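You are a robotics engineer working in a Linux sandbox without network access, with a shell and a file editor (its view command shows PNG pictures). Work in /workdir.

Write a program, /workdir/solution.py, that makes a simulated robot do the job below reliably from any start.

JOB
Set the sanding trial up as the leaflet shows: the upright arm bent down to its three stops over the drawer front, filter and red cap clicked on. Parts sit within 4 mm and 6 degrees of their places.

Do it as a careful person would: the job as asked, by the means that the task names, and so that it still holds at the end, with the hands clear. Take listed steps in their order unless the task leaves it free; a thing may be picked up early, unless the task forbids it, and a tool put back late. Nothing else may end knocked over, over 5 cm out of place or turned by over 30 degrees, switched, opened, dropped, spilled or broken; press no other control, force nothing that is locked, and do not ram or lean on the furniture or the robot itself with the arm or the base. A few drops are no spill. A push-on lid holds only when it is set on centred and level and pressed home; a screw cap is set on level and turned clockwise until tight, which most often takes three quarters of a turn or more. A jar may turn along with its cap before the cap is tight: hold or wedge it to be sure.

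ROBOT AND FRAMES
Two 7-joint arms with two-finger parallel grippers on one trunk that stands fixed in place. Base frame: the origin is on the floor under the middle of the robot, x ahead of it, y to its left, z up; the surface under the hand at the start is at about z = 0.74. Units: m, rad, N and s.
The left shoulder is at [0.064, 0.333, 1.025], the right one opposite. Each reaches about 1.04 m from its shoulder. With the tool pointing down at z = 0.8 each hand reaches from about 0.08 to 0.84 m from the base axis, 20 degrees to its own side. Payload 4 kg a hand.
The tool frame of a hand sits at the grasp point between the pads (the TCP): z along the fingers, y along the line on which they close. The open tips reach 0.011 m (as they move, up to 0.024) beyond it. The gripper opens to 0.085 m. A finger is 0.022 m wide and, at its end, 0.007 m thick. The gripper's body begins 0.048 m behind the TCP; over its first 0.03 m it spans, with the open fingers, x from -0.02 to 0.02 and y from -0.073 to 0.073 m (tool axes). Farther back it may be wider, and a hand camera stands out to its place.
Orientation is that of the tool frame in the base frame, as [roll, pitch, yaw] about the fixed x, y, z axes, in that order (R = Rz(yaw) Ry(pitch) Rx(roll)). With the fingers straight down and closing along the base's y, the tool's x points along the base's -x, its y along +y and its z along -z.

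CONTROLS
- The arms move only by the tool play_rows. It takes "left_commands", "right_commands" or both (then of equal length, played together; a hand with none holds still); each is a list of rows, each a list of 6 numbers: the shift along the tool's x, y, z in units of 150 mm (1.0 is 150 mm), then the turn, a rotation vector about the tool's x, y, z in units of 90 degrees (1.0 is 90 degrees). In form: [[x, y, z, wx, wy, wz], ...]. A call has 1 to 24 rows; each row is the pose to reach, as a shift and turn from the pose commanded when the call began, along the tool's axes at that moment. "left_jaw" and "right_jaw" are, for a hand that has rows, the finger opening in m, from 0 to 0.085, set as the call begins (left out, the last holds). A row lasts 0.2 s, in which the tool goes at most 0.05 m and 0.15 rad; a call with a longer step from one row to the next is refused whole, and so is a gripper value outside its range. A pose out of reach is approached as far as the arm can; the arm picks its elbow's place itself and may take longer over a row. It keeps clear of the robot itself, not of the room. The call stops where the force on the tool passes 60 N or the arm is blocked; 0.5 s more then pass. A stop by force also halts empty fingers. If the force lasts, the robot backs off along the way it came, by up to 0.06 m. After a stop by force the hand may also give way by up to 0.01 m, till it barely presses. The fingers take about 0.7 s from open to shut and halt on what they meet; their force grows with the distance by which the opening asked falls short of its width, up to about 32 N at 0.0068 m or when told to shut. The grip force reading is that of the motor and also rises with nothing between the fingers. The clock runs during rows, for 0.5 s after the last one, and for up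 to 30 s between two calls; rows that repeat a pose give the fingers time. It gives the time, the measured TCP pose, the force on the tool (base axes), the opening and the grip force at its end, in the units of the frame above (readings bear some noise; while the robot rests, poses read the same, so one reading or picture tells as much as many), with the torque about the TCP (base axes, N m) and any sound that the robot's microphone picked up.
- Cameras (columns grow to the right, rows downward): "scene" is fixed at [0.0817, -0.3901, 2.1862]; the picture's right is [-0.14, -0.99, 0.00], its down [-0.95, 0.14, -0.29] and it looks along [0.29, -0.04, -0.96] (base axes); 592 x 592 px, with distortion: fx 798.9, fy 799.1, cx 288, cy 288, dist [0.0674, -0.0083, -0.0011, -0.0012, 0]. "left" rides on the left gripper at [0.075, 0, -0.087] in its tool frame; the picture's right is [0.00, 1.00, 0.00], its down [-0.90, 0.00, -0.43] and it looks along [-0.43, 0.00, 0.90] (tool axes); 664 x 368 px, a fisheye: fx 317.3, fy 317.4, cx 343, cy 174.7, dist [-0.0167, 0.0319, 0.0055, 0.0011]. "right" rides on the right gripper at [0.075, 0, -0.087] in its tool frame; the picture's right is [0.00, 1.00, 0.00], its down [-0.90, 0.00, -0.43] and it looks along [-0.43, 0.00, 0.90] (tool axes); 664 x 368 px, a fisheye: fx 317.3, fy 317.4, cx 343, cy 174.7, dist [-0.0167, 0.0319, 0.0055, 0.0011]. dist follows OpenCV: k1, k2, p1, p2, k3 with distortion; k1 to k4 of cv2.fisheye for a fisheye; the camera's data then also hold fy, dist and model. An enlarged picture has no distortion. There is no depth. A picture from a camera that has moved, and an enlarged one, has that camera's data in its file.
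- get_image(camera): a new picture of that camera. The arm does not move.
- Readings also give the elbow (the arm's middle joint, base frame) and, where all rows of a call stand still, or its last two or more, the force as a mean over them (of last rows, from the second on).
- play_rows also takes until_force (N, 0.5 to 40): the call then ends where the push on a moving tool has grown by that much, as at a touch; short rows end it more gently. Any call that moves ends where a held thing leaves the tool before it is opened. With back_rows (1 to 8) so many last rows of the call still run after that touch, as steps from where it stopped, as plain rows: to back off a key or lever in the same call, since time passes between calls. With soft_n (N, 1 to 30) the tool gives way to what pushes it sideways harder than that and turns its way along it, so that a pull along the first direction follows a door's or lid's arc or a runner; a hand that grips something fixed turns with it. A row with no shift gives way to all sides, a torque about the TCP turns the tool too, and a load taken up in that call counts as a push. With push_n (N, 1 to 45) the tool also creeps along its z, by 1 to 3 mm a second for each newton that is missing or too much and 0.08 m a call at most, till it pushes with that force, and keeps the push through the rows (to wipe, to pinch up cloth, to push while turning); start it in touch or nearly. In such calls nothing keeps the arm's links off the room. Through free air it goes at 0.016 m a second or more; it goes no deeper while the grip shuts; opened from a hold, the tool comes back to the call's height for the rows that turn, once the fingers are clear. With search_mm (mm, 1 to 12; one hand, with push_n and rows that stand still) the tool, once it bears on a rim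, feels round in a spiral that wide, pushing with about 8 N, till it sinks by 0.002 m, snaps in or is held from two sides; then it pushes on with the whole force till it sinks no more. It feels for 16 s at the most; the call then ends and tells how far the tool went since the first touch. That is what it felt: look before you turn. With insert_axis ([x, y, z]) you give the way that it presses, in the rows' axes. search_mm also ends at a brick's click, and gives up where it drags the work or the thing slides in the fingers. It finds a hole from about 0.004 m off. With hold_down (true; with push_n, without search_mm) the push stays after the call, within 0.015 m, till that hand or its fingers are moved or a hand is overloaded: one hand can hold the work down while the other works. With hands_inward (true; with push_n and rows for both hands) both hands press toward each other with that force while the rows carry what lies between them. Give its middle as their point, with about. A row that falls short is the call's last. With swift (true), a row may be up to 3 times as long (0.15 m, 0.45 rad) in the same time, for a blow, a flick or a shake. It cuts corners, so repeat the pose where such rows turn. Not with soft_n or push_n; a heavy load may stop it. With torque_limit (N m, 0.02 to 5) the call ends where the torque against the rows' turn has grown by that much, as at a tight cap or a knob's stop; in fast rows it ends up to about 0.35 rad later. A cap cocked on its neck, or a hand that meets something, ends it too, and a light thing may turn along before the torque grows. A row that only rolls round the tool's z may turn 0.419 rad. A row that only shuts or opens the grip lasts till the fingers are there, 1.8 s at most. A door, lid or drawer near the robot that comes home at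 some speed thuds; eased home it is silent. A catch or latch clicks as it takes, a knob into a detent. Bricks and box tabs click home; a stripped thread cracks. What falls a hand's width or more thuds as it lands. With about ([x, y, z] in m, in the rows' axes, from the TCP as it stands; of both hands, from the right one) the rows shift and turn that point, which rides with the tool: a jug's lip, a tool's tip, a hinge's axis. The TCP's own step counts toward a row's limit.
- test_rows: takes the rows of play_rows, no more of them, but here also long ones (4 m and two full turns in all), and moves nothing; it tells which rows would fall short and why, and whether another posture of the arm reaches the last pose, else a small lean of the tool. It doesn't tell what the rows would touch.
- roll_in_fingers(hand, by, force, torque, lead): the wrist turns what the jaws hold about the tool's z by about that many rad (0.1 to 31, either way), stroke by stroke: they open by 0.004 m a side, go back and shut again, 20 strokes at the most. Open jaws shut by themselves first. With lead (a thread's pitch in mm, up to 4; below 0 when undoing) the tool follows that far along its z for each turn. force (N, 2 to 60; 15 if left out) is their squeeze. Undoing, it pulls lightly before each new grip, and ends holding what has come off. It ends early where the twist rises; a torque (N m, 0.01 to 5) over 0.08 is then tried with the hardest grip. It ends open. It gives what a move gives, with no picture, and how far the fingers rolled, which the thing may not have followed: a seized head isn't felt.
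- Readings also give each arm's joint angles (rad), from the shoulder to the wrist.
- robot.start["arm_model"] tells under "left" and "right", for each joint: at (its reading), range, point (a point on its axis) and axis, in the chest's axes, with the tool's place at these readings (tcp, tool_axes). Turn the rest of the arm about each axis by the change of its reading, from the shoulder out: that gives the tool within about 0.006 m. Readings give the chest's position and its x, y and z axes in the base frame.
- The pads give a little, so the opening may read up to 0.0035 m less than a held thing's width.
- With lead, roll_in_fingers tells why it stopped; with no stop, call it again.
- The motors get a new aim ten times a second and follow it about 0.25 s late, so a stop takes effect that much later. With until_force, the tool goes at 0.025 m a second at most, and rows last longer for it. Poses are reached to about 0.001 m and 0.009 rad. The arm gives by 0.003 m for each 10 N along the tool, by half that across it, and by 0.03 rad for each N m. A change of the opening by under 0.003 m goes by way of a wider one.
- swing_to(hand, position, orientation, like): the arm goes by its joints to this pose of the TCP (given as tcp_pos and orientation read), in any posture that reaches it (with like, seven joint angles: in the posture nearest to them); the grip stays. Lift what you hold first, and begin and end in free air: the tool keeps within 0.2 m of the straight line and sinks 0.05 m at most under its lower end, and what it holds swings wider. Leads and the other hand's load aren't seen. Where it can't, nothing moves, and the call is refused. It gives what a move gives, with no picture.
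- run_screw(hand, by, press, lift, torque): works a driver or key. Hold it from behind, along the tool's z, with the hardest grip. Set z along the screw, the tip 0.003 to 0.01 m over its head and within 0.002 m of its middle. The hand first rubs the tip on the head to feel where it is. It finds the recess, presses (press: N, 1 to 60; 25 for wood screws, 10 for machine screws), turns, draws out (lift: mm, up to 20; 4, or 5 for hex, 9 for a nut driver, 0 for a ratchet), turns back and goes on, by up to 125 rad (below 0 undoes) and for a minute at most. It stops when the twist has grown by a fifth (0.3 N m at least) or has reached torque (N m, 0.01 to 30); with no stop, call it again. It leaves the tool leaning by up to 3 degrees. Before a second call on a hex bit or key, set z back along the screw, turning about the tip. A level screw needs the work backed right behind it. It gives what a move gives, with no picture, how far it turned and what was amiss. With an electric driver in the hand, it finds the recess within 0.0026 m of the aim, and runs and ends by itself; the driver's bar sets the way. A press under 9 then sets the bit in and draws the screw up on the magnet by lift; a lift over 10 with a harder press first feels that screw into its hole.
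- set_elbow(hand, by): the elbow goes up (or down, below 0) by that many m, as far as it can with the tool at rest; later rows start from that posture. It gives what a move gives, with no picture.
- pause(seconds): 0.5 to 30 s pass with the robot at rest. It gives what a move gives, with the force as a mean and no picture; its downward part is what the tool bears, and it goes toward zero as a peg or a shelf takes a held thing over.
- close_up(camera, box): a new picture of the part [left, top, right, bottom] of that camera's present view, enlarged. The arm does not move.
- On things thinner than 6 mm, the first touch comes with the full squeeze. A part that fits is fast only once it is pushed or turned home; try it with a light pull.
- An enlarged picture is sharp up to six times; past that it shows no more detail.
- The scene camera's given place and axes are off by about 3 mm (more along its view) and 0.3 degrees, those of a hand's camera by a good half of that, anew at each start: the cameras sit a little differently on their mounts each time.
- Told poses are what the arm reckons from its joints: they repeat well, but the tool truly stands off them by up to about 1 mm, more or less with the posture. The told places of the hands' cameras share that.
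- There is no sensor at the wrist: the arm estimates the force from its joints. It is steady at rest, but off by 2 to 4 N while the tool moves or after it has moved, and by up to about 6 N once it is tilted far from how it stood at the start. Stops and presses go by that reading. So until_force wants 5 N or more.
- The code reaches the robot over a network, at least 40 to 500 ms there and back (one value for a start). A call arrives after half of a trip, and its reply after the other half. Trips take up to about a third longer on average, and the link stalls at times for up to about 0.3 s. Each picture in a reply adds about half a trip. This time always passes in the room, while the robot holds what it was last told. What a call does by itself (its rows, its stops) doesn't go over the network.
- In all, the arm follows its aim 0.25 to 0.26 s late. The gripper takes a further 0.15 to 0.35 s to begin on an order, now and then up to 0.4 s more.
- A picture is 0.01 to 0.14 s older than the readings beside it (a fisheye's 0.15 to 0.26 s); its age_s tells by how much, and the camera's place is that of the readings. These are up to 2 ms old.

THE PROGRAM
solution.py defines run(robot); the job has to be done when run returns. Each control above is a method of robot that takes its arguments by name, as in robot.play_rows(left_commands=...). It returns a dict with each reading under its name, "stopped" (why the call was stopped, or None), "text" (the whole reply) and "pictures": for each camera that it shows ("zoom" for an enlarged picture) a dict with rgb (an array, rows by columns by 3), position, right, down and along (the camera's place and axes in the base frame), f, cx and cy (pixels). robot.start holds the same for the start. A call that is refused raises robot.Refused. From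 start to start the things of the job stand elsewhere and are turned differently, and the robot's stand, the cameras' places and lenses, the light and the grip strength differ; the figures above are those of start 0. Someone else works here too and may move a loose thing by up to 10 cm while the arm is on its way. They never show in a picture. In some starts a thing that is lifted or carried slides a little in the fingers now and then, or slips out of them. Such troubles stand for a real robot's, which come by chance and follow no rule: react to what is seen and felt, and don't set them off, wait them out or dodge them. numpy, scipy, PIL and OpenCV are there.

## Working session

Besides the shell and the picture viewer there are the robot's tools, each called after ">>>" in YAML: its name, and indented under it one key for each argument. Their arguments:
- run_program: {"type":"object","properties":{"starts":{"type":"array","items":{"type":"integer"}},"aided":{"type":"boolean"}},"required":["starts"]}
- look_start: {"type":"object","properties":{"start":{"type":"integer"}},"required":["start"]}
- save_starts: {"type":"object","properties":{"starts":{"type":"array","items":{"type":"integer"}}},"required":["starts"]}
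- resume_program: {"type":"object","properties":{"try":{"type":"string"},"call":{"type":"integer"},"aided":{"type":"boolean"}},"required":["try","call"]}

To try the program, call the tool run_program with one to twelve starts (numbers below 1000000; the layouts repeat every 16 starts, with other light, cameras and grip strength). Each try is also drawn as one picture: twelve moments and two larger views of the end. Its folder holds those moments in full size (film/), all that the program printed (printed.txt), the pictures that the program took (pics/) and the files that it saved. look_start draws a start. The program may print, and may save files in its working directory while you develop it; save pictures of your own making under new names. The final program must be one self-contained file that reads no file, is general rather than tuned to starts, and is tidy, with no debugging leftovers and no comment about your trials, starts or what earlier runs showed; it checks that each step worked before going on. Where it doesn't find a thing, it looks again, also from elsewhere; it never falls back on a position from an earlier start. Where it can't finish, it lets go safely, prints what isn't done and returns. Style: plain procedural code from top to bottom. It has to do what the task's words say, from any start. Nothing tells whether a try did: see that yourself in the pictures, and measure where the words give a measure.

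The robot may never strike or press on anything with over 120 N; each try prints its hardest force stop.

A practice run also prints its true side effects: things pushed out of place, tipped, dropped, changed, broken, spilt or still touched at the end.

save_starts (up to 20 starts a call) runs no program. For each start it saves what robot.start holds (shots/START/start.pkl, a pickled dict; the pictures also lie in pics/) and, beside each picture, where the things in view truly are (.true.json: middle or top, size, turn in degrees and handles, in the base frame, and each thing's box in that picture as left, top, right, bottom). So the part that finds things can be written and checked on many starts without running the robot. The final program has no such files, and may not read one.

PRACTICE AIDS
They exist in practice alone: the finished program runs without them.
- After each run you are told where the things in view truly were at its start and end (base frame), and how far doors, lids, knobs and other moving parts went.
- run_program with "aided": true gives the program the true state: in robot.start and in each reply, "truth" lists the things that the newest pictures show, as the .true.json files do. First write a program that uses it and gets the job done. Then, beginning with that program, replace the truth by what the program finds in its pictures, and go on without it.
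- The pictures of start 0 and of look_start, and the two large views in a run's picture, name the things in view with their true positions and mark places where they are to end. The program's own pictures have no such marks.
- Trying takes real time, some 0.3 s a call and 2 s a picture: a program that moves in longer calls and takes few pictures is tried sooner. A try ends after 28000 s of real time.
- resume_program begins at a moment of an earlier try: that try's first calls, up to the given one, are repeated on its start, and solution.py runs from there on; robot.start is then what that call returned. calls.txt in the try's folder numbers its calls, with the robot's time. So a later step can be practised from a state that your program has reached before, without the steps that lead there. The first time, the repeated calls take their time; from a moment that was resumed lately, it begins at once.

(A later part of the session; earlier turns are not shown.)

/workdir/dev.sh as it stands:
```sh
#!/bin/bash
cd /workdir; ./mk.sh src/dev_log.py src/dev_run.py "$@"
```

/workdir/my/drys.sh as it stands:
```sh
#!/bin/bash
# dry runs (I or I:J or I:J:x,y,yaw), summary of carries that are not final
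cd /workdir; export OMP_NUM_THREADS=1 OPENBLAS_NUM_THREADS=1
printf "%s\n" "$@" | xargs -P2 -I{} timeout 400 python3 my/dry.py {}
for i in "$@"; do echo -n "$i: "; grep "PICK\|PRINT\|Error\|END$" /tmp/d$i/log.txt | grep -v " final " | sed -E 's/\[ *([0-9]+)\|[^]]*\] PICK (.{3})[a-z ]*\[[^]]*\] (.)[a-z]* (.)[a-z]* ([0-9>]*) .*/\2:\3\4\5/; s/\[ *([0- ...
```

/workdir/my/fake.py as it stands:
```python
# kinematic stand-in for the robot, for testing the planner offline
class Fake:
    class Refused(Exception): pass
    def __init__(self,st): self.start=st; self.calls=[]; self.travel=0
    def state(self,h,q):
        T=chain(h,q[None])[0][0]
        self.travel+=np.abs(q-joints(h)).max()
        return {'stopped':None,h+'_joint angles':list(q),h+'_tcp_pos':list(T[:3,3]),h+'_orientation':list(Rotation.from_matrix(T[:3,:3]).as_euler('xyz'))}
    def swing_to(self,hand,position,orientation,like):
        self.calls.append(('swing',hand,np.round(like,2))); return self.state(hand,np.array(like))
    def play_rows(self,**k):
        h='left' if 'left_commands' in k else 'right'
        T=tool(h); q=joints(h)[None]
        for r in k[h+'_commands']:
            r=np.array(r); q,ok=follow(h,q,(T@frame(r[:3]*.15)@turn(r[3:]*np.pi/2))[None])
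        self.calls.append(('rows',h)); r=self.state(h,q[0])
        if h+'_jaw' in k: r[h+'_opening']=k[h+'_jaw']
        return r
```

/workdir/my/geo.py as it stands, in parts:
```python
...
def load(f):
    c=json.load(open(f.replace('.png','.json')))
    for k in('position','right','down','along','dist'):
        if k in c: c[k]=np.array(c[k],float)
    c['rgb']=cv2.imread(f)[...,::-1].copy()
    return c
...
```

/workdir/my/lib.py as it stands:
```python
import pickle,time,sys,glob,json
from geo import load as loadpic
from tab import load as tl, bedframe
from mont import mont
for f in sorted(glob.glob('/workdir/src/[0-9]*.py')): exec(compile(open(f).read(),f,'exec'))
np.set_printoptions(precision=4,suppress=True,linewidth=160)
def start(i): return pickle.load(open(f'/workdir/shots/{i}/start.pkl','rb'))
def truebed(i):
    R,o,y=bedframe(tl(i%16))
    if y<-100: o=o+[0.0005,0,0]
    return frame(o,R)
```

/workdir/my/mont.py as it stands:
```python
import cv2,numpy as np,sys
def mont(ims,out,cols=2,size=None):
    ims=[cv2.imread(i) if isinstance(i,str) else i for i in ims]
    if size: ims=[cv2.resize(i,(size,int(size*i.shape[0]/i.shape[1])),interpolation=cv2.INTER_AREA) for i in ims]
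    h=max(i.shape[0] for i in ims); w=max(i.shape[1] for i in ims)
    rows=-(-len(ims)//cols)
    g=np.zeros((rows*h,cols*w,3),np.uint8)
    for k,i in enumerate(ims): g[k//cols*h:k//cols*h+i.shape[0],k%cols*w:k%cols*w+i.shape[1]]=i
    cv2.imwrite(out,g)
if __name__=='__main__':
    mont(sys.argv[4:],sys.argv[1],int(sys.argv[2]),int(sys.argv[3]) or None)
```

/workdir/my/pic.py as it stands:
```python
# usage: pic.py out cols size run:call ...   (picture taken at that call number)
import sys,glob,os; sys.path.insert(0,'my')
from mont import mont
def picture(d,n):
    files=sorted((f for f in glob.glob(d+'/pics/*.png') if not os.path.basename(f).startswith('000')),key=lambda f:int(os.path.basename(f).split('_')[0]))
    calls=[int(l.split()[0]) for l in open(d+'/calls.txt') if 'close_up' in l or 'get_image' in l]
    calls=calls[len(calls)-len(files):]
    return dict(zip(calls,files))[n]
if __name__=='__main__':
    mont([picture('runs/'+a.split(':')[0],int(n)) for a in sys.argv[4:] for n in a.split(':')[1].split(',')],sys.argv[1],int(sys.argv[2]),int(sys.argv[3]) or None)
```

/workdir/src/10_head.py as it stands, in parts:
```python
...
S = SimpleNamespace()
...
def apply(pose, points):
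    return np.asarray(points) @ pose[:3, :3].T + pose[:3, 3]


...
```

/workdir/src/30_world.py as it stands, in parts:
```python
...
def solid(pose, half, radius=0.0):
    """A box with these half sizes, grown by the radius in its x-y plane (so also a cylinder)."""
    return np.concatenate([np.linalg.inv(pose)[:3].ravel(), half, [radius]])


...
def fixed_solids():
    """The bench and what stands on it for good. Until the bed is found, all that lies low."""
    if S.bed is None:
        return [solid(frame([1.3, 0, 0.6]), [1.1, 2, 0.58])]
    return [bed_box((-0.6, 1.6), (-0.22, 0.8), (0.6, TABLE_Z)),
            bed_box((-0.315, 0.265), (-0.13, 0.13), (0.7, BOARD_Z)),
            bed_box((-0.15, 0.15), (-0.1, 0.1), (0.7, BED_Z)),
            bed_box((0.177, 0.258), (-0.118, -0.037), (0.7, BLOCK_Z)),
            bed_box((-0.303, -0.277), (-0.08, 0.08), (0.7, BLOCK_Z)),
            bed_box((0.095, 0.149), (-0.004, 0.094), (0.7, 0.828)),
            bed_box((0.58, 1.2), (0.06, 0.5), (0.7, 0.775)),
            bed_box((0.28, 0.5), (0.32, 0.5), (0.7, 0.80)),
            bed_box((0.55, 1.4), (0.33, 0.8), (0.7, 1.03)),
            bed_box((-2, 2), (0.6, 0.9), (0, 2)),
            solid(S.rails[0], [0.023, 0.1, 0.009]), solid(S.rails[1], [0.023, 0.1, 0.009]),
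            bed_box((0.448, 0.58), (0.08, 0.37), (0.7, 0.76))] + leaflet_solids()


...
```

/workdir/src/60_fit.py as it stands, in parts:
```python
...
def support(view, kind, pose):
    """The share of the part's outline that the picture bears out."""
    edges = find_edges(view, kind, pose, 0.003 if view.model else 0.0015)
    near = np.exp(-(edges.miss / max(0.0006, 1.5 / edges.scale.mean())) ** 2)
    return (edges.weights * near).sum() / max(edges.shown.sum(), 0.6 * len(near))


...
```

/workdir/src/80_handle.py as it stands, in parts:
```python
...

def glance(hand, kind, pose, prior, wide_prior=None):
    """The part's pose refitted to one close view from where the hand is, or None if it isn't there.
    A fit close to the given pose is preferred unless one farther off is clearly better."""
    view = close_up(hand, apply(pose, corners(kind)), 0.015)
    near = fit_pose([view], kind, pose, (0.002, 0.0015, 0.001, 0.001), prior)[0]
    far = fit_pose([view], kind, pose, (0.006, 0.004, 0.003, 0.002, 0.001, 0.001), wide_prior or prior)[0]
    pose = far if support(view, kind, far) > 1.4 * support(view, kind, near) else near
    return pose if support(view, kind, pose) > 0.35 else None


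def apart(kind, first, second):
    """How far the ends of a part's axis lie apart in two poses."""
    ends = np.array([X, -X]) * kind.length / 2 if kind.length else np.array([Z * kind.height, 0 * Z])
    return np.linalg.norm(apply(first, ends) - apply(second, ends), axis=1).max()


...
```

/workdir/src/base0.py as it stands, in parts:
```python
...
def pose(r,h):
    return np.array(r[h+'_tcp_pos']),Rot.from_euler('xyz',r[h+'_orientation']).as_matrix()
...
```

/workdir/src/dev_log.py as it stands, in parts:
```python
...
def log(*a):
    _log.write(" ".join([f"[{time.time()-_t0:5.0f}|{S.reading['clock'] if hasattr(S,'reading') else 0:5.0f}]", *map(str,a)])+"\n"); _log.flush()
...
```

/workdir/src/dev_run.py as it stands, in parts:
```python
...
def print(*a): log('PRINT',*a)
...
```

```bash
cd /workdir && grep "#148 \|#170 " runs/023_start109/log.txt | cut -c100-300; grep -n "#14[2-5] \|#16[3-7] \|#19[3-5] " runs/023_start109/log.txt | cut -c1-150; cat my/w.py | head -60; python3 my/pic.py /tmp/a.png 3 400 023_start109:146,168,196 2>&1 | tail -2
```

```text
6] open 0.0234 grip 0.9 stopped in row 6 (right hand): the force on the tool changed by as muc  1.2s
9] open 0.0231 grip 0.1 stopped in row 6 (right hand): the force on the tool changed by as muc  2.2s
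168:[  433|  289] #142 swing_to right [0.541 0.075 0.976] q [ 0.94  0.9   0.72  0.8  -0.54  1.59 -2.02] dq 0.02   2.4s
169:[  437|  292] #143 swing_to right [ 0.548 -0.157  0.892] q [ 0.39  0.77  0.57  1.45 -0.84  1.37 -1.21] dq 0.04   3.7s
170:[  439|  295] #144 swing_to right [ 0.455 -0.292  0.86 ] q [-0.16  0.65  0.43  2.09 -1.15  1.16 -0.4 ] dq 0.03   2.3s
171:[  440|  299] #145 play_rows right n4 {} at [0.3109 0.0757 0.795 ] F [0.3, -0.2, 0.7] open 0.0234 grip 0.1   0.9s
196:[  489|  335] #163 swing_to right [ 0.483 -0.301  0.901] q [-0.31  0.65 -0.11  1.59 -0.38  1.26  0.16] dq 0.02   2.1s
197:[  492|  338] #164 swing_to right [ 0.473 -0.288  0.877] q [-0.55  0.67 -0.28  1.82 -0.58  1.01  1.27] dq 0.02   3.0s
198:[  494|  342] #165 swing_to right [ 0.466 -0.288  0.868] q [-0.66  0.68 -0.35  1.94 -0.68  0.88  1.84] dq 0.02   2.0s
199:[  497|  345] #166 swing_to right [ 0.456 -0.292  0.86 ] q [-0.77  0.68 -0.42  2.06 -0.78  0.76  2.4 ] dq 0.01   3.1s
200:[  499|  347] #167 play_rows right n4 {} at [0.3118 0.0763 0.7943] F [-0.3, -1.2, -0.4] open 0.0231 grip 0.2   1.3s
233:[  561|  400] #193 swing_to right [ 0.484 -0.239  0.883] q [ 0.15  0.77 -0.02  1.35 -0.06  1.45 -0.14] dq 0.00   1.1s
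234:[  565|  402] #194 swing_to right [ 0.457 -0.289  0.86 ] q [-0.42  0.6   0.    2.05 -0.94  0.92 -0.61] dq 0.02   4.3s
235:[  567|  405] #195 play_rows right n4 {} at [0.3078 0.0777 0.7962] F [-0.6, 0.2, 0.4] open 0.0227 grip 0.1   2.2s
import sys; sys.path.insert(0,'my')
exec(open('my/lib.py').read()); exec(open('my/data.py').read()); exec(open('my/fake.py').read())
def fixrails():
    r=[S.bed@frame([x,.185,TABLE_Z+.009]) for x in(.322,.398)]
    if np.linalg.norm((S.rail-r[0])[:3,3])<.04: r[0]=S.rail
    S.rails=r
def world(i):
    wake_up(Fake(start(i))); find_bed(); S.bed=truebed(i); T=tl(i)
    for h in HANDS: S.reading.update(S.robot.state(h,S.parked[h]))
    S.hands=[h for h in HANDS if np.linalg.norm((S.arms[h].points[0]-on_bed(NEST))[:2])<0.8]
    lf=[t for t in T if t['name']=='leaflet']
    if lf: S.leaflets=[frame([*lf[0]['centre'][:2],TABLE_Z])@turn(Z*lf[0]['yaw']*DEG)@frame(-Y*.096)]
    rl=[t for t in T if t['name']=='door rail']
    S.rail=S.bed@frame([0.322,0.185,TABLE_Z+0.009])
    if rl: S.rail=frame(min(rl,key=lambda t:np.linalg.norm(t['centre']-S.rail[:3,3]))['centre'],S.bed[:3,:3])
    S.parts=truth_parts(i); fixrails()
def measured(i):
    world(i); f=glob.glob(f'runs/*_start{i}/state.pkl')
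    if f:
        D=pickle.load(open(sorted(f)[0],'rb')); S.bed,S.leaflets,S.rail=D['bed'],D['leaflets'],D['rail']
        S.parts=[SimpleNamespace(kind=KINDS[n],pose=p,placed=False,in_hand=None) for n,p,_ in D['parts']]; fixrails()
tl_=lambda p:np.degrees(np.arccos(np.clip(-p[2,2],-1,1)))
from pic import picture
def restore(run,ck='state.pkl'):
    i=int(run.split('start')[1]); wake_up(Fake(start(i) if os.path.exists(f'shots/{i}') else start(i%16)))
    D=pickle.load(open(f'runs/{run}/{ck}','rb'))
    for k,v in D.items():
        if k not in('parts','truth'): setattr(S,k,v)
    S.parts=[SimpleNamespace(kind=KINDS[n],pose=p,placed=pl,in_hand=None) for n,p,pl in D['parts']]
    for h in HANDS: S.reading.update(S.robot.state(h,S.parked[h]))
    if 'rails' not in D: fixrails()
    return D
def runview(run,n,hand):
    return as_view(loadpic(picture('runs/'+run,n)),hand)
def draw(v,sets):
    im=v.rgb[...,::-1].copy()
    for P in sets:
        for q in project(v,P): cv2.circle(im,tuple((np.clip(q,-1e3,1e4)*16).astype(int)),24,(0,255,0),-1,cv2.LINE_AA,4)
    return im
```

View /tmp/a.png

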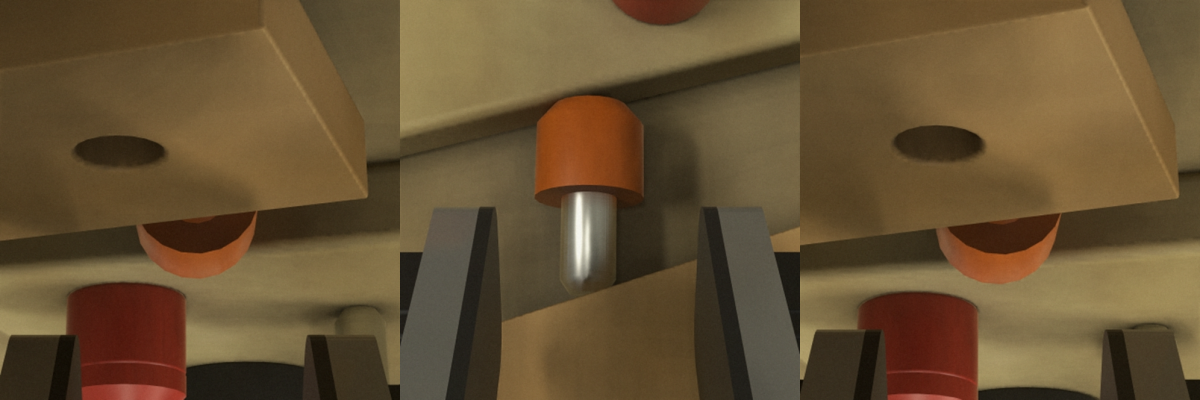

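```bash
cd /workdir && export OMP_NUM_THREADS=1 OPENBLAS_NUM_THREADS=1 && cat > my/t60.py <<'E'
exec(open('my/w.py').read())
import re
for run in sorted(glob.glob('runs/023_*'))+sorted(glob.glob('runs/017_*')):
    run=run[5:]; i=int(run.split('start')[1])
    D=pickle.load(open(f'runs/{run}/state.pkl','rb')); S.bed=D['bed']
    out=[]
    for r in D['rails']:
        p=np.linalg.inv(S.bed)@r; out.append('%.3f %.3f %5.1f'%(p[0,3],p[1,3],np.degrees(np.arctan2(p[1,0],p[0,0]))))
    T=[t for t in tl(i%16) if t['name']=='door rail']
    tb=truebed(i%16); yaw=np.degrees(np.arctan2(tb[1,0],tb[0,0]))
    tr=['%.3f %.3f %5.1f'%(*apply(np.linalg.inv(tb),t['centre'])[:2],(t['yaw']-yaw)%180-90) for t in T]
    print(run,i%16,' | '.join(out),' TRUE ',' | '.join(sorted(tr)), 'leaflets',len(D['leaflets']))
E
python3 my/t60.py
```

```text
023_start100 4 0.322 0.186  -0.2 | 0.400 0.194  -2.0  TRUE   leaflets 1
023_start101 5 0.322 0.186  -2.6 | 0.405 0.188   0.3  TRUE  0.322 0.185   0.0 | 0.398 0.185   0.0 leaflets 1
023_start102 6 0.322 0.190   0.1 | 0.399 0.190  -0.1  TRUE   leaflets 1
023_start103 7 0.322 0.187   0.3 | 0.398 0.185   2.1  TRUE  0.322 0.185   0.0 | 0.398 0.185   0.0 leaflets 1
023_start104 8 0.322 0.185  -0.1 | 0.402 0.227  -3.0  TRUE   leaflets 1
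023_start105 9 0.324 0.185   0.2 | 0.403 0.184  -0.3  TRUE   leaflets 1
023_start106 10 0.320 0.185   1.5 | 0.400 0.185  -2.8  TRUE  0.322 0.185   0.0 | 0.398 0.185   0.0 leaflets 1
023_start107 11 0.320 0.184   1.3 | 0.401 0.183   1.0  TRUE  0.322 0.185   0.0 leaflets 1
023_start108 12 0.335 0.186  -1.9 | 0.401 0.186   0.2  TRUE  0.333 0.187  -2.0 | 0.398 0.185   0.0 leaflets 1
023_start109 13 0.316 0.165   3.4 | 0.402 0.189  -0.0  TRUE  0.316 0.160   4.0 | 0.398 0.185   0.0 leaflets 1
023_start110 14 0.321 0.185   0.2 | 0.397 0.186   0.1  TRUE   leaflets 1
023_start111 15 0.322 0.186  -0.4 | 0.402 0.185   0.0  TRUE   leaflets 1
017_start40 8 0.323 0.186  -0.3 | 0.402 0.189   0.0  TRUE   leaflets 1
017_start41 9 0.324 0.187   0.0 | 0.398 0.185  -0.7  TRUE   leaflets 1
017_start42 10 0.319 0.185   0.8 | 0.396 0.184  -2.0  TRUE  0.322 0.185   0.0 | 0.398 0.185   0.0 leaflets 1
017_start43 11 0.322 0.186   0.5 | 0.398 0.187  -0.1  TRUE  0.322 0.185   0.0 leaflets 1
017_start44 12 0.336 0.186  -2.1 | 0.400 0.189  -2.1  TRUE  0.333 0.187  -2.0 | 0.398 0.185   0.0 leaflets 1
017_start45 13 0.316 0.165   3.5 | 0.401 0.190  -0.2  TRUE  0.316 0.160   4.0 | 0.398 0.185   0.0 leaflets 1
017_start46 14 0.321 0.188   0.3 | 0.399 0.187   0.1  TRUE   leaflets 1
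017_start47 15 0.321 0.186  -0.3 | 0.402 0.189  -1.4  TRUE   leaflets 1
017_start48 0 0.323 0.187   0.1 | 0.399 0.186   0.0  TRUE   leaflets 1
017_start49 1 0.323 0.188   0.4 | 0.401 0.188  -0.0  TRUE   leaflets 1
017_start50 2 0.325 0.187  -0.2 | 0.401 0.186   0.4  TRUE  0.322 0.185   0.0 leaflets 1
017_start51 3 0.323 0.186  -0.3 | 0.398 0.188  -2.2  TRUE   leaflets 1
```

```bash
cd /workdir && for f in runs/01[3-7]_start{13,29,45}/log.txt runs/023_start109/log.txt; do [ -f $f ] && { echo $f; grep -A12 "PICK dog \[ *0.27" $f | grep "PICK\|GLANCE\|FEEL\|PRINT" | cut -c13-130; }; done; echo; grep -h "PRINT Setback" runs/01[34]_*/log.txt runs/023_*/log.txt | sed 's/.*Setback: //' | sort | uniq -c | sort -rn
```

```text
runs/014_start13/log.txt
] PICK dog [0.2745 0.0855 0.7481] right stage 4>4 tip [ 1.  -1.   1.6] w 18.3
]   GLANCE dog  tool [ 0.6  0.4 -0. ] rot [ 0. -0.  0.] sup far 0.72 near 0.72 err [ 0.6 -0.7  0.6] tilt -4
]   FEEL short 0.5
runs/016_start29/log.txt
] PICK dog [0.2727 0.0847 0.7478] right stage 44>45 tip [-4.9 -0.   9. ] w 16.0
]   GLANCE dog  tool [0.1 0.1 0. ] rot [-0. -0. -0.] sup far 0.81 near 0.81 err [-0.7 -0.3 -0.9] tilt -1
]   FEEL short 0.4
runs/017_start45/log.txt
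] PICK dog [0.2733 0.0859 0.748 ] right stage 45>45 tip [ 4.9 -0.   9. ] w 16.0
]   GLANCE dog  tool [ 1.4  0.4 -1.4] rot [-0.  0. -0.] sup far 0.38 near 0.38 err [-1.4  0.1  1.4] tilt -0
]   FEEL short 14.7
] PRINT Setback: the dog could not be reached
] PICK dog [0.2735 0.0855 0.7486] right stage 30>30 tip [-2. -0.  9.] w 16.0
]   GLANCE dog  tool [0.2 0.4 0.1] rot [-0. -0.  0.] sup far 0.94 near 0.94 err [-0.2 -0.8  0.5] tilt 0
]   FEEL short 0.9
runs/023_start109/log.txt
] PICK dog [0.2731 0.0859 0.7481] right stage 44>45 tip [ 4.9 -0.   9. ] w 16.0
]   GLANCE dog  tool [ 1.7  0.3 -1.7] rot [-0.  0. -0.] sup far 0.38 near 0.38
]   FEEL short 16.8
] PRINT Setback: the dog could not be reached
] PICK dog [0.2732 0.0858 0.7479] right stage 45>45 tip [-4.9 -0.   9. ] w 16.0
]   GLANCE dog  tool [-0.4 -0.3 -0.4] rot [-0. -0.  0.] sup far 0.82 near 0.82
]   FEEL short 16.7
] PRINT Setback: the dog could not be reached
] PICK dog [0.2733 0.0855 0.748 ] right stage 41>45 tip [ 4.2 -0.   9.7] w 16.0
]   GLANCE dog  tool [-0.7  0.5  0.6] rot [0. 0. 0.] sup far 0.38 near 0.38
]   FEEL short 0.9

      8 the drawer front cannot be gripped where it lies
      4 the dog is no longer where it was
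      3 the filter is no longer where it was
      3 the drawer front slipped out of the fingers
      2 the drawer front is not between the fingers
      2 the dog could not be reached
      2 a swing fell short (stopped (right hand): the held thing left the tool; the commanded pose is now the measured one)
      2 a swing fell short (stopped (left hand): the held thing left the tool; the commanded pose is now the measured one)
      1 the ring slipped out of the fingers
      1 the filter slipped out of the fingers
      1 the fence is no longer where it was
      1 the dog slipped out of the fingers
      1 the dog is not between the fingers
      1 the dog does not sit well in the fingers
      1 the cap is no longer where it was
```

```bash
cd /workdir && grep -c "slipped" runs/023_*/log.txt | tr '\n' ' '; echo; cat my/slips.py | head -40; grep -n "HOLD" runs/023_*/log.txt | awk '{ if ($0 ~ /NONE/) print }' | cut -c1-150; f=runs/023_start111/log.txt; grep "CARRY\|PICK\|FREE\|NUDGE" $f | cut -c1-130 | head -24
```

```text
runs/023_start100/log.txt:0 runs/023_start101/log.txt:0 runs/023_start102/log.txt:0 runs/023_start103/log.txt:0 runs/023_start104/log.txt:0 runs/023_start105/log.txt:0 runs/023_start106/log.txt:0 runs/023_start107/log.txt:0 runs/023_start108/log.txt:0 runs/023_start109/log.txt:0 runs/023_start110/log.txt:0 runs/023_start111/log.txt:0 
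import re,glob,sys,numpy as np
def vec(s): return np.array([float(x) for x in s.replace('[','').replace(']','').split()])
for f in sorted(sum((glob.glob(f'runs/{r}_*/log.txt') for r in sys.argv[2:]),[])):
    L=open(f).read().split('\n')
    for i,l in enumerate(L):
        m=re.search(r'the ([a-z ]+) slipped',l)
        if not m: continue
        test=any('test drop' in x for x in L[i-6:i])
        if test!=(sys.argv[1]=='test'): continue
        k=max(j for j in range(i) if ' PICK ' in L[j]); pick=vec(re.search(r'PICK [a-z ]+(\[.*?\])',L[k]).group(1))
        at=[vec(re.search(r' at (\[.*?\])',x).group(1)) for x in L[k:i+4] if ' at [' in x and 'play_rows' in x][-1]
        calls=[x.split('] ')[1].split()[1][:5]+('*' if 'left the tool' in x else '') for x in L[k:i] if re.match(r'\[.*?\] #',x)]
        t=[int(re.match(r'\[.*?\| *(\d+)',x).group(1)) for x in L[k:i] if 'HOLD' in x]
        te=int(re.match(r'\[.*?\| *(\d+)',l).group(1))
        nx=[x for x in L[i:] if ' FIT '+m.group(1) in x and float(re.search(r'score (\S+)',x).group(1))>.58]
        end=vec(re.search(r'-> (\[.*?\])',nx[0]).group(1)) if nx else None
        sw=[x for x in L[k:i] if 'swing_to' in x][-1]
        print(f.split('/')[1],m.group(1)[:6],'dt',te-t[0] if t else '','pick',pick.round(2),'last',calls[-1],'swing goal z',vec(re.search(r'(\[[^\]]*\]) q',sw).group(1))[2].round(2),'end',None if end is None else end.round(2),'moved %.2f'%np.linalg.norm((end-pick)[:2]) if nx else '')
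runs/023_start102/log.txt:309:[  765|  573]   HOLD dog NONE tool [0. 0. 0.] rot [0. 0. 0.] sup far 0.33 near 0.29
runs/023_start109/log.txt:243:[  576|  411]   HOLD dog NONE tool [0. 0. 0.] rot [0. 0. 0.] sup far 0.14 near 0.13
[  419|  302] CARRY fence
[  420|  302] PICK fence [-0.2736 -0.107   0.7676] right final 8>15 tip [3.  0.  3.2] w 16.0
[  489|  363] CARRY dog
[  492|  363] PICK dog [0.3127 0.0047 0.7611] right final 0>0 tip [ 0.  -0.  -0.5] w 16.0
[  547|  412] CARRY dog
[  549|  412] PICK dog [0.1729 0.1451 0.7613] right final 15>15 tip [-3.2 -0.   1.2] w 16.0
[  637|  483] CARRY dog
[  638|  483] PICK dog [ 0.0579 -0.1717  0.7607] right final 0>0 tip [ 0.  -0.  -0.5] w 16.0
[  691|  524] CARRY dog
[  692|  524] FREE dog [0.2735 0.1309 0.7478] [-0.44  0.9   0.01]
[  696|  524] PICK dog [0.2735 0.1309 0.7478] right stage 1>1 tip [ 1.  -0.7  0.3] w 29.1
[  769|  587] CARRY dog
[  769|  587] PICK dog [-0.0455 -0.0293  0.778 ] left final 13>75 tip [ 2.  -0.   9.1] w 16.0
[  849|  650] CARRY drawer front
[  850|  650] PICK drawer front [-0.2147  0.0004  0.7613] left final 0>0 tip [ 0.  0. 11.] w 58.0
[ 1026|  782] CARRY filter
[ 1026|  782] PICK filter [0.1863 0.0988 0.7759] right final 0>0 tip [ 0.  0. 28.] w 31.0
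[ 1077|  826] CARRY ring
[ 1078|  826] PICK ring [ 0.3067 -0.0738  0.746 ] right final 0>0 tip [ 0. -0.  4.] w 36.0
[ 1123|  862] CARRY ring
[ 1124|  862] PICK ring [0.1787 0.2311 0.746 ] right final 0>0 tip [ 0. -0.  4.] w 36.0
[ 1160|  892] CARRY cap
[ 1161|  892] PICK cap [0.2294 0.0908 0.7612] right final 0>0 tip [0.  0.  5.5] w 17.8
```

```bash
cd /workdir && python3 - <<'E'
import re,glob,numpy as np
vec=lambda s:np.array([float(x) for x in s.strip('[]').split()])
rows=[]
for f in glob.glob('runs/01[4-7]_*/log.txt'):
    L=open(f).read().split('\n'); last=''
    for i,l in enumerate(L):
        m=re.search(r'GLANCE ([a-z ]+?)  tool (\[.*?\]) rot .* sup far (\S+) near (\S+) err (\[.*?\])',l)
        if m and 'SEEN' not in L[i+1]:
            sh,er=vec(m.group(2)),vec(m.group(5))
            rows.append((m.group(1),max(float(m.group(3)),float(m.group(4))),np.linalg.norm(er+sh),np.linalg.norm(er),np.linalg.norm(sh)))
for lo,hi in((.35,.45),(.45,.55),(.55,.7),(.7,.85),(.85,1.1)):
    r=np.array([x[2:] for x in rows if lo<=x[1]<hi and x[4]<6])
    if len(r): print(lo,hi,len(r),'before rms %.2f max %.1f'%(np.sqrt((r[:,0]**2).mean()),r[:,0].max()),'after rms %.2f max %.1f'%(np.sqrt((r[:,1]**2).mean()),r[:,1].max()),'shift rms %.2f'%np.sqrt((r[:,2]**2).mean()))
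print([(x[0],*np.round(x[1:],2)) for x in rows if x[1]<.55])
E
cat src/dev_drop.py
```

```text
0.35 0.45 6 before rms 0.98 max 1.3 after rms 1.27 max 2.0 shift rms 1.41
0.45 0.55 6 before rms 17.14 max 39.8 after rms 16.75 max 39.1 shift rms 1.65
0.55 0.7 56 before rms 1.20 max 2.9 after rms 1.28 max 3.0 shift rms 0.76
0.7 0.85 78 before rms 1.23 max 2.5 after rms 1.35 max 3.1 shift rms 1.06
0.85 1.1 400 before rms 1.12 max 3.2 after rms 1.19 max 3.0 shift rms 0.87
[('filter', np.float64(0.54), np.float64(1.76), np.float64(1.34), np.float64(0.73)), ('drawer front', np.float64(0.53), np.float64(7.78), np.float64(7.35), np.float64(1.77)), ('drawer front', np.float64(0.52), np.float64(8.26), np.float64(7.74), np.float64(1.85)), ('drawer front', np.float64(0.46), np.float64(6.89), np.float64(5.79), np.float64(2.67)), ('filter', np.float64(0.54), np.float64(0.6), np.float64(1.39), np.float64(1.25)), ('dog', np.float64(0.38), np.float64(0.5), np.float64(1.98), np.float64(2.02)), ('dog', np.float64(0.4), np.float64(1.22), np.float64(0.3), np.float64(1.31)), ('dog', np.float64(0.4), np.float64(1.1), np.float64(0.7), np.float64(1.33)), ('dog', np.float64(0.38), np.float64(0.59), np.float64(1.57), np.float64(1.79)), ('dog', np.float64(0.41), np.float64(1.31), np.float64(0.63), np.float64(0.71)), ('dog', np.float64(0.38), np.float64(0.88), np.float64(1.51), np.float64(0.79)), ('filter', np.float64(0.48), np.float64(39.79), np.float64(39.14), np.float64(0.73))]
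LIMIT = 3200
DR = SimpleNamespace(rng=None, inside=False, n={}, P=0.6)
_sw = swing
def swing(hand, start, goal):
    part = S.held[hand]
    if part is None or DR.inside: return _sw(hand, start, goal)
    if DR.rng is None: DR.rng = np.random.default_rng(int(S.reading['clock']*1000))
    DR.inside = True
    try:
        if getattr(part,'doomed',None) is None: part.doomed = DR.rng.random() < DR.P*(0.5 if part.kind.name=='dog' else 1) and DR.n.get(part.kind.name,0) < 1
        if not (part.doomed and DR.rng.random() < 0.75): return _sw(hand, start, goal)
        DR.n[part.kind.name] = 1
        mid = start + DR.rng.uniform(0.1, 0.9)*(goal-start)
        _sw(hand, start, mid)
        way = mid + np.linspace(0,1,4)[1:,None]*(goal-mid)*min(1,0.25/np.abs(goal-mid).max())
        log('DROP', part.kind.name, in_bed(tool(hand)[:3,3]))
        glide(hand, chain(hand, way)[0], 0.04, jaw=opening_of(hand)+0.012, rest=3)
        set_jaw(hand, max(S.pinched-0.008,0))
        raise Trouble('test drop')
    finally:
        DR.inside = False
```

```bash
cd /workdir && python3 - <<'E'
def rep(p, old, new):
    p='src/'+p; s=open(p).read(); assert s.count(old)==1,(p,old,s.count(old)); open(p,'w').write(s.replace(old,new))
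rep('30_world.py','''            solid(S.rails[0], [0.023, 0.1, 0.009]), solid(S.rails[1], [0.023, 0.1, 0.009]),
''','''            solid(S.rails[0], [0.024, 0.103, 0.009]), solid(S.rails[1], [0.024, 0.103, 0.009]),
''')
rep('80_handle.py','''def glance(hand, kind, pose, prior, wide_prior=None):
    """The part's pose refitted to one close view from where the hand is, or None if it isn't there.
    A fit close to the given pose is preferred unless one farther off is clearly better."""
''','''def glance(hand, kind, pose, prior, wide_prior=None):
    """The part's pose refitted to one close view from where the hand is, or None if it isn't there.
    A fit close to the given pose is preferred unless one farther off is clearly better, and a part
    that is half hidden just about there keeps the given pose."""
''')
rep('80_handle.py','''    pose = far if support(view, kind, far) > 1.4 * support(view, kind, near) else near
    return pose if support(view, kind, pose) > 0.35 else None
''','''    seen = far if support(view, kind, far) > 1.4 * support(view, kind, near) else near
    shown = support(view, kind, seen)
    if shown < 0.35:
        return None
    return pose if shown < 0.45 and apart(kind, pose, seen) < 0.0025 else seen
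''')
E
./dev.sh; my/drys.sh 13 12 15 1 9 14
```

```text
13: dog:rs4>4  OK 64s 
12:  OK 48s 
15: dog:rs0>0  OK 50s 
1: fen:ls15>75 dog:ls15>1  OK 69s 
9: dog:ls0>0  OK 46s 
14: fen:rs19>75 dog:rs20>15  OK 53s 
```

```bash
cd /workdir && ./dev.sh src/dev_drop.py && cp -r src bak/src_024
```

```text
(no output)
```

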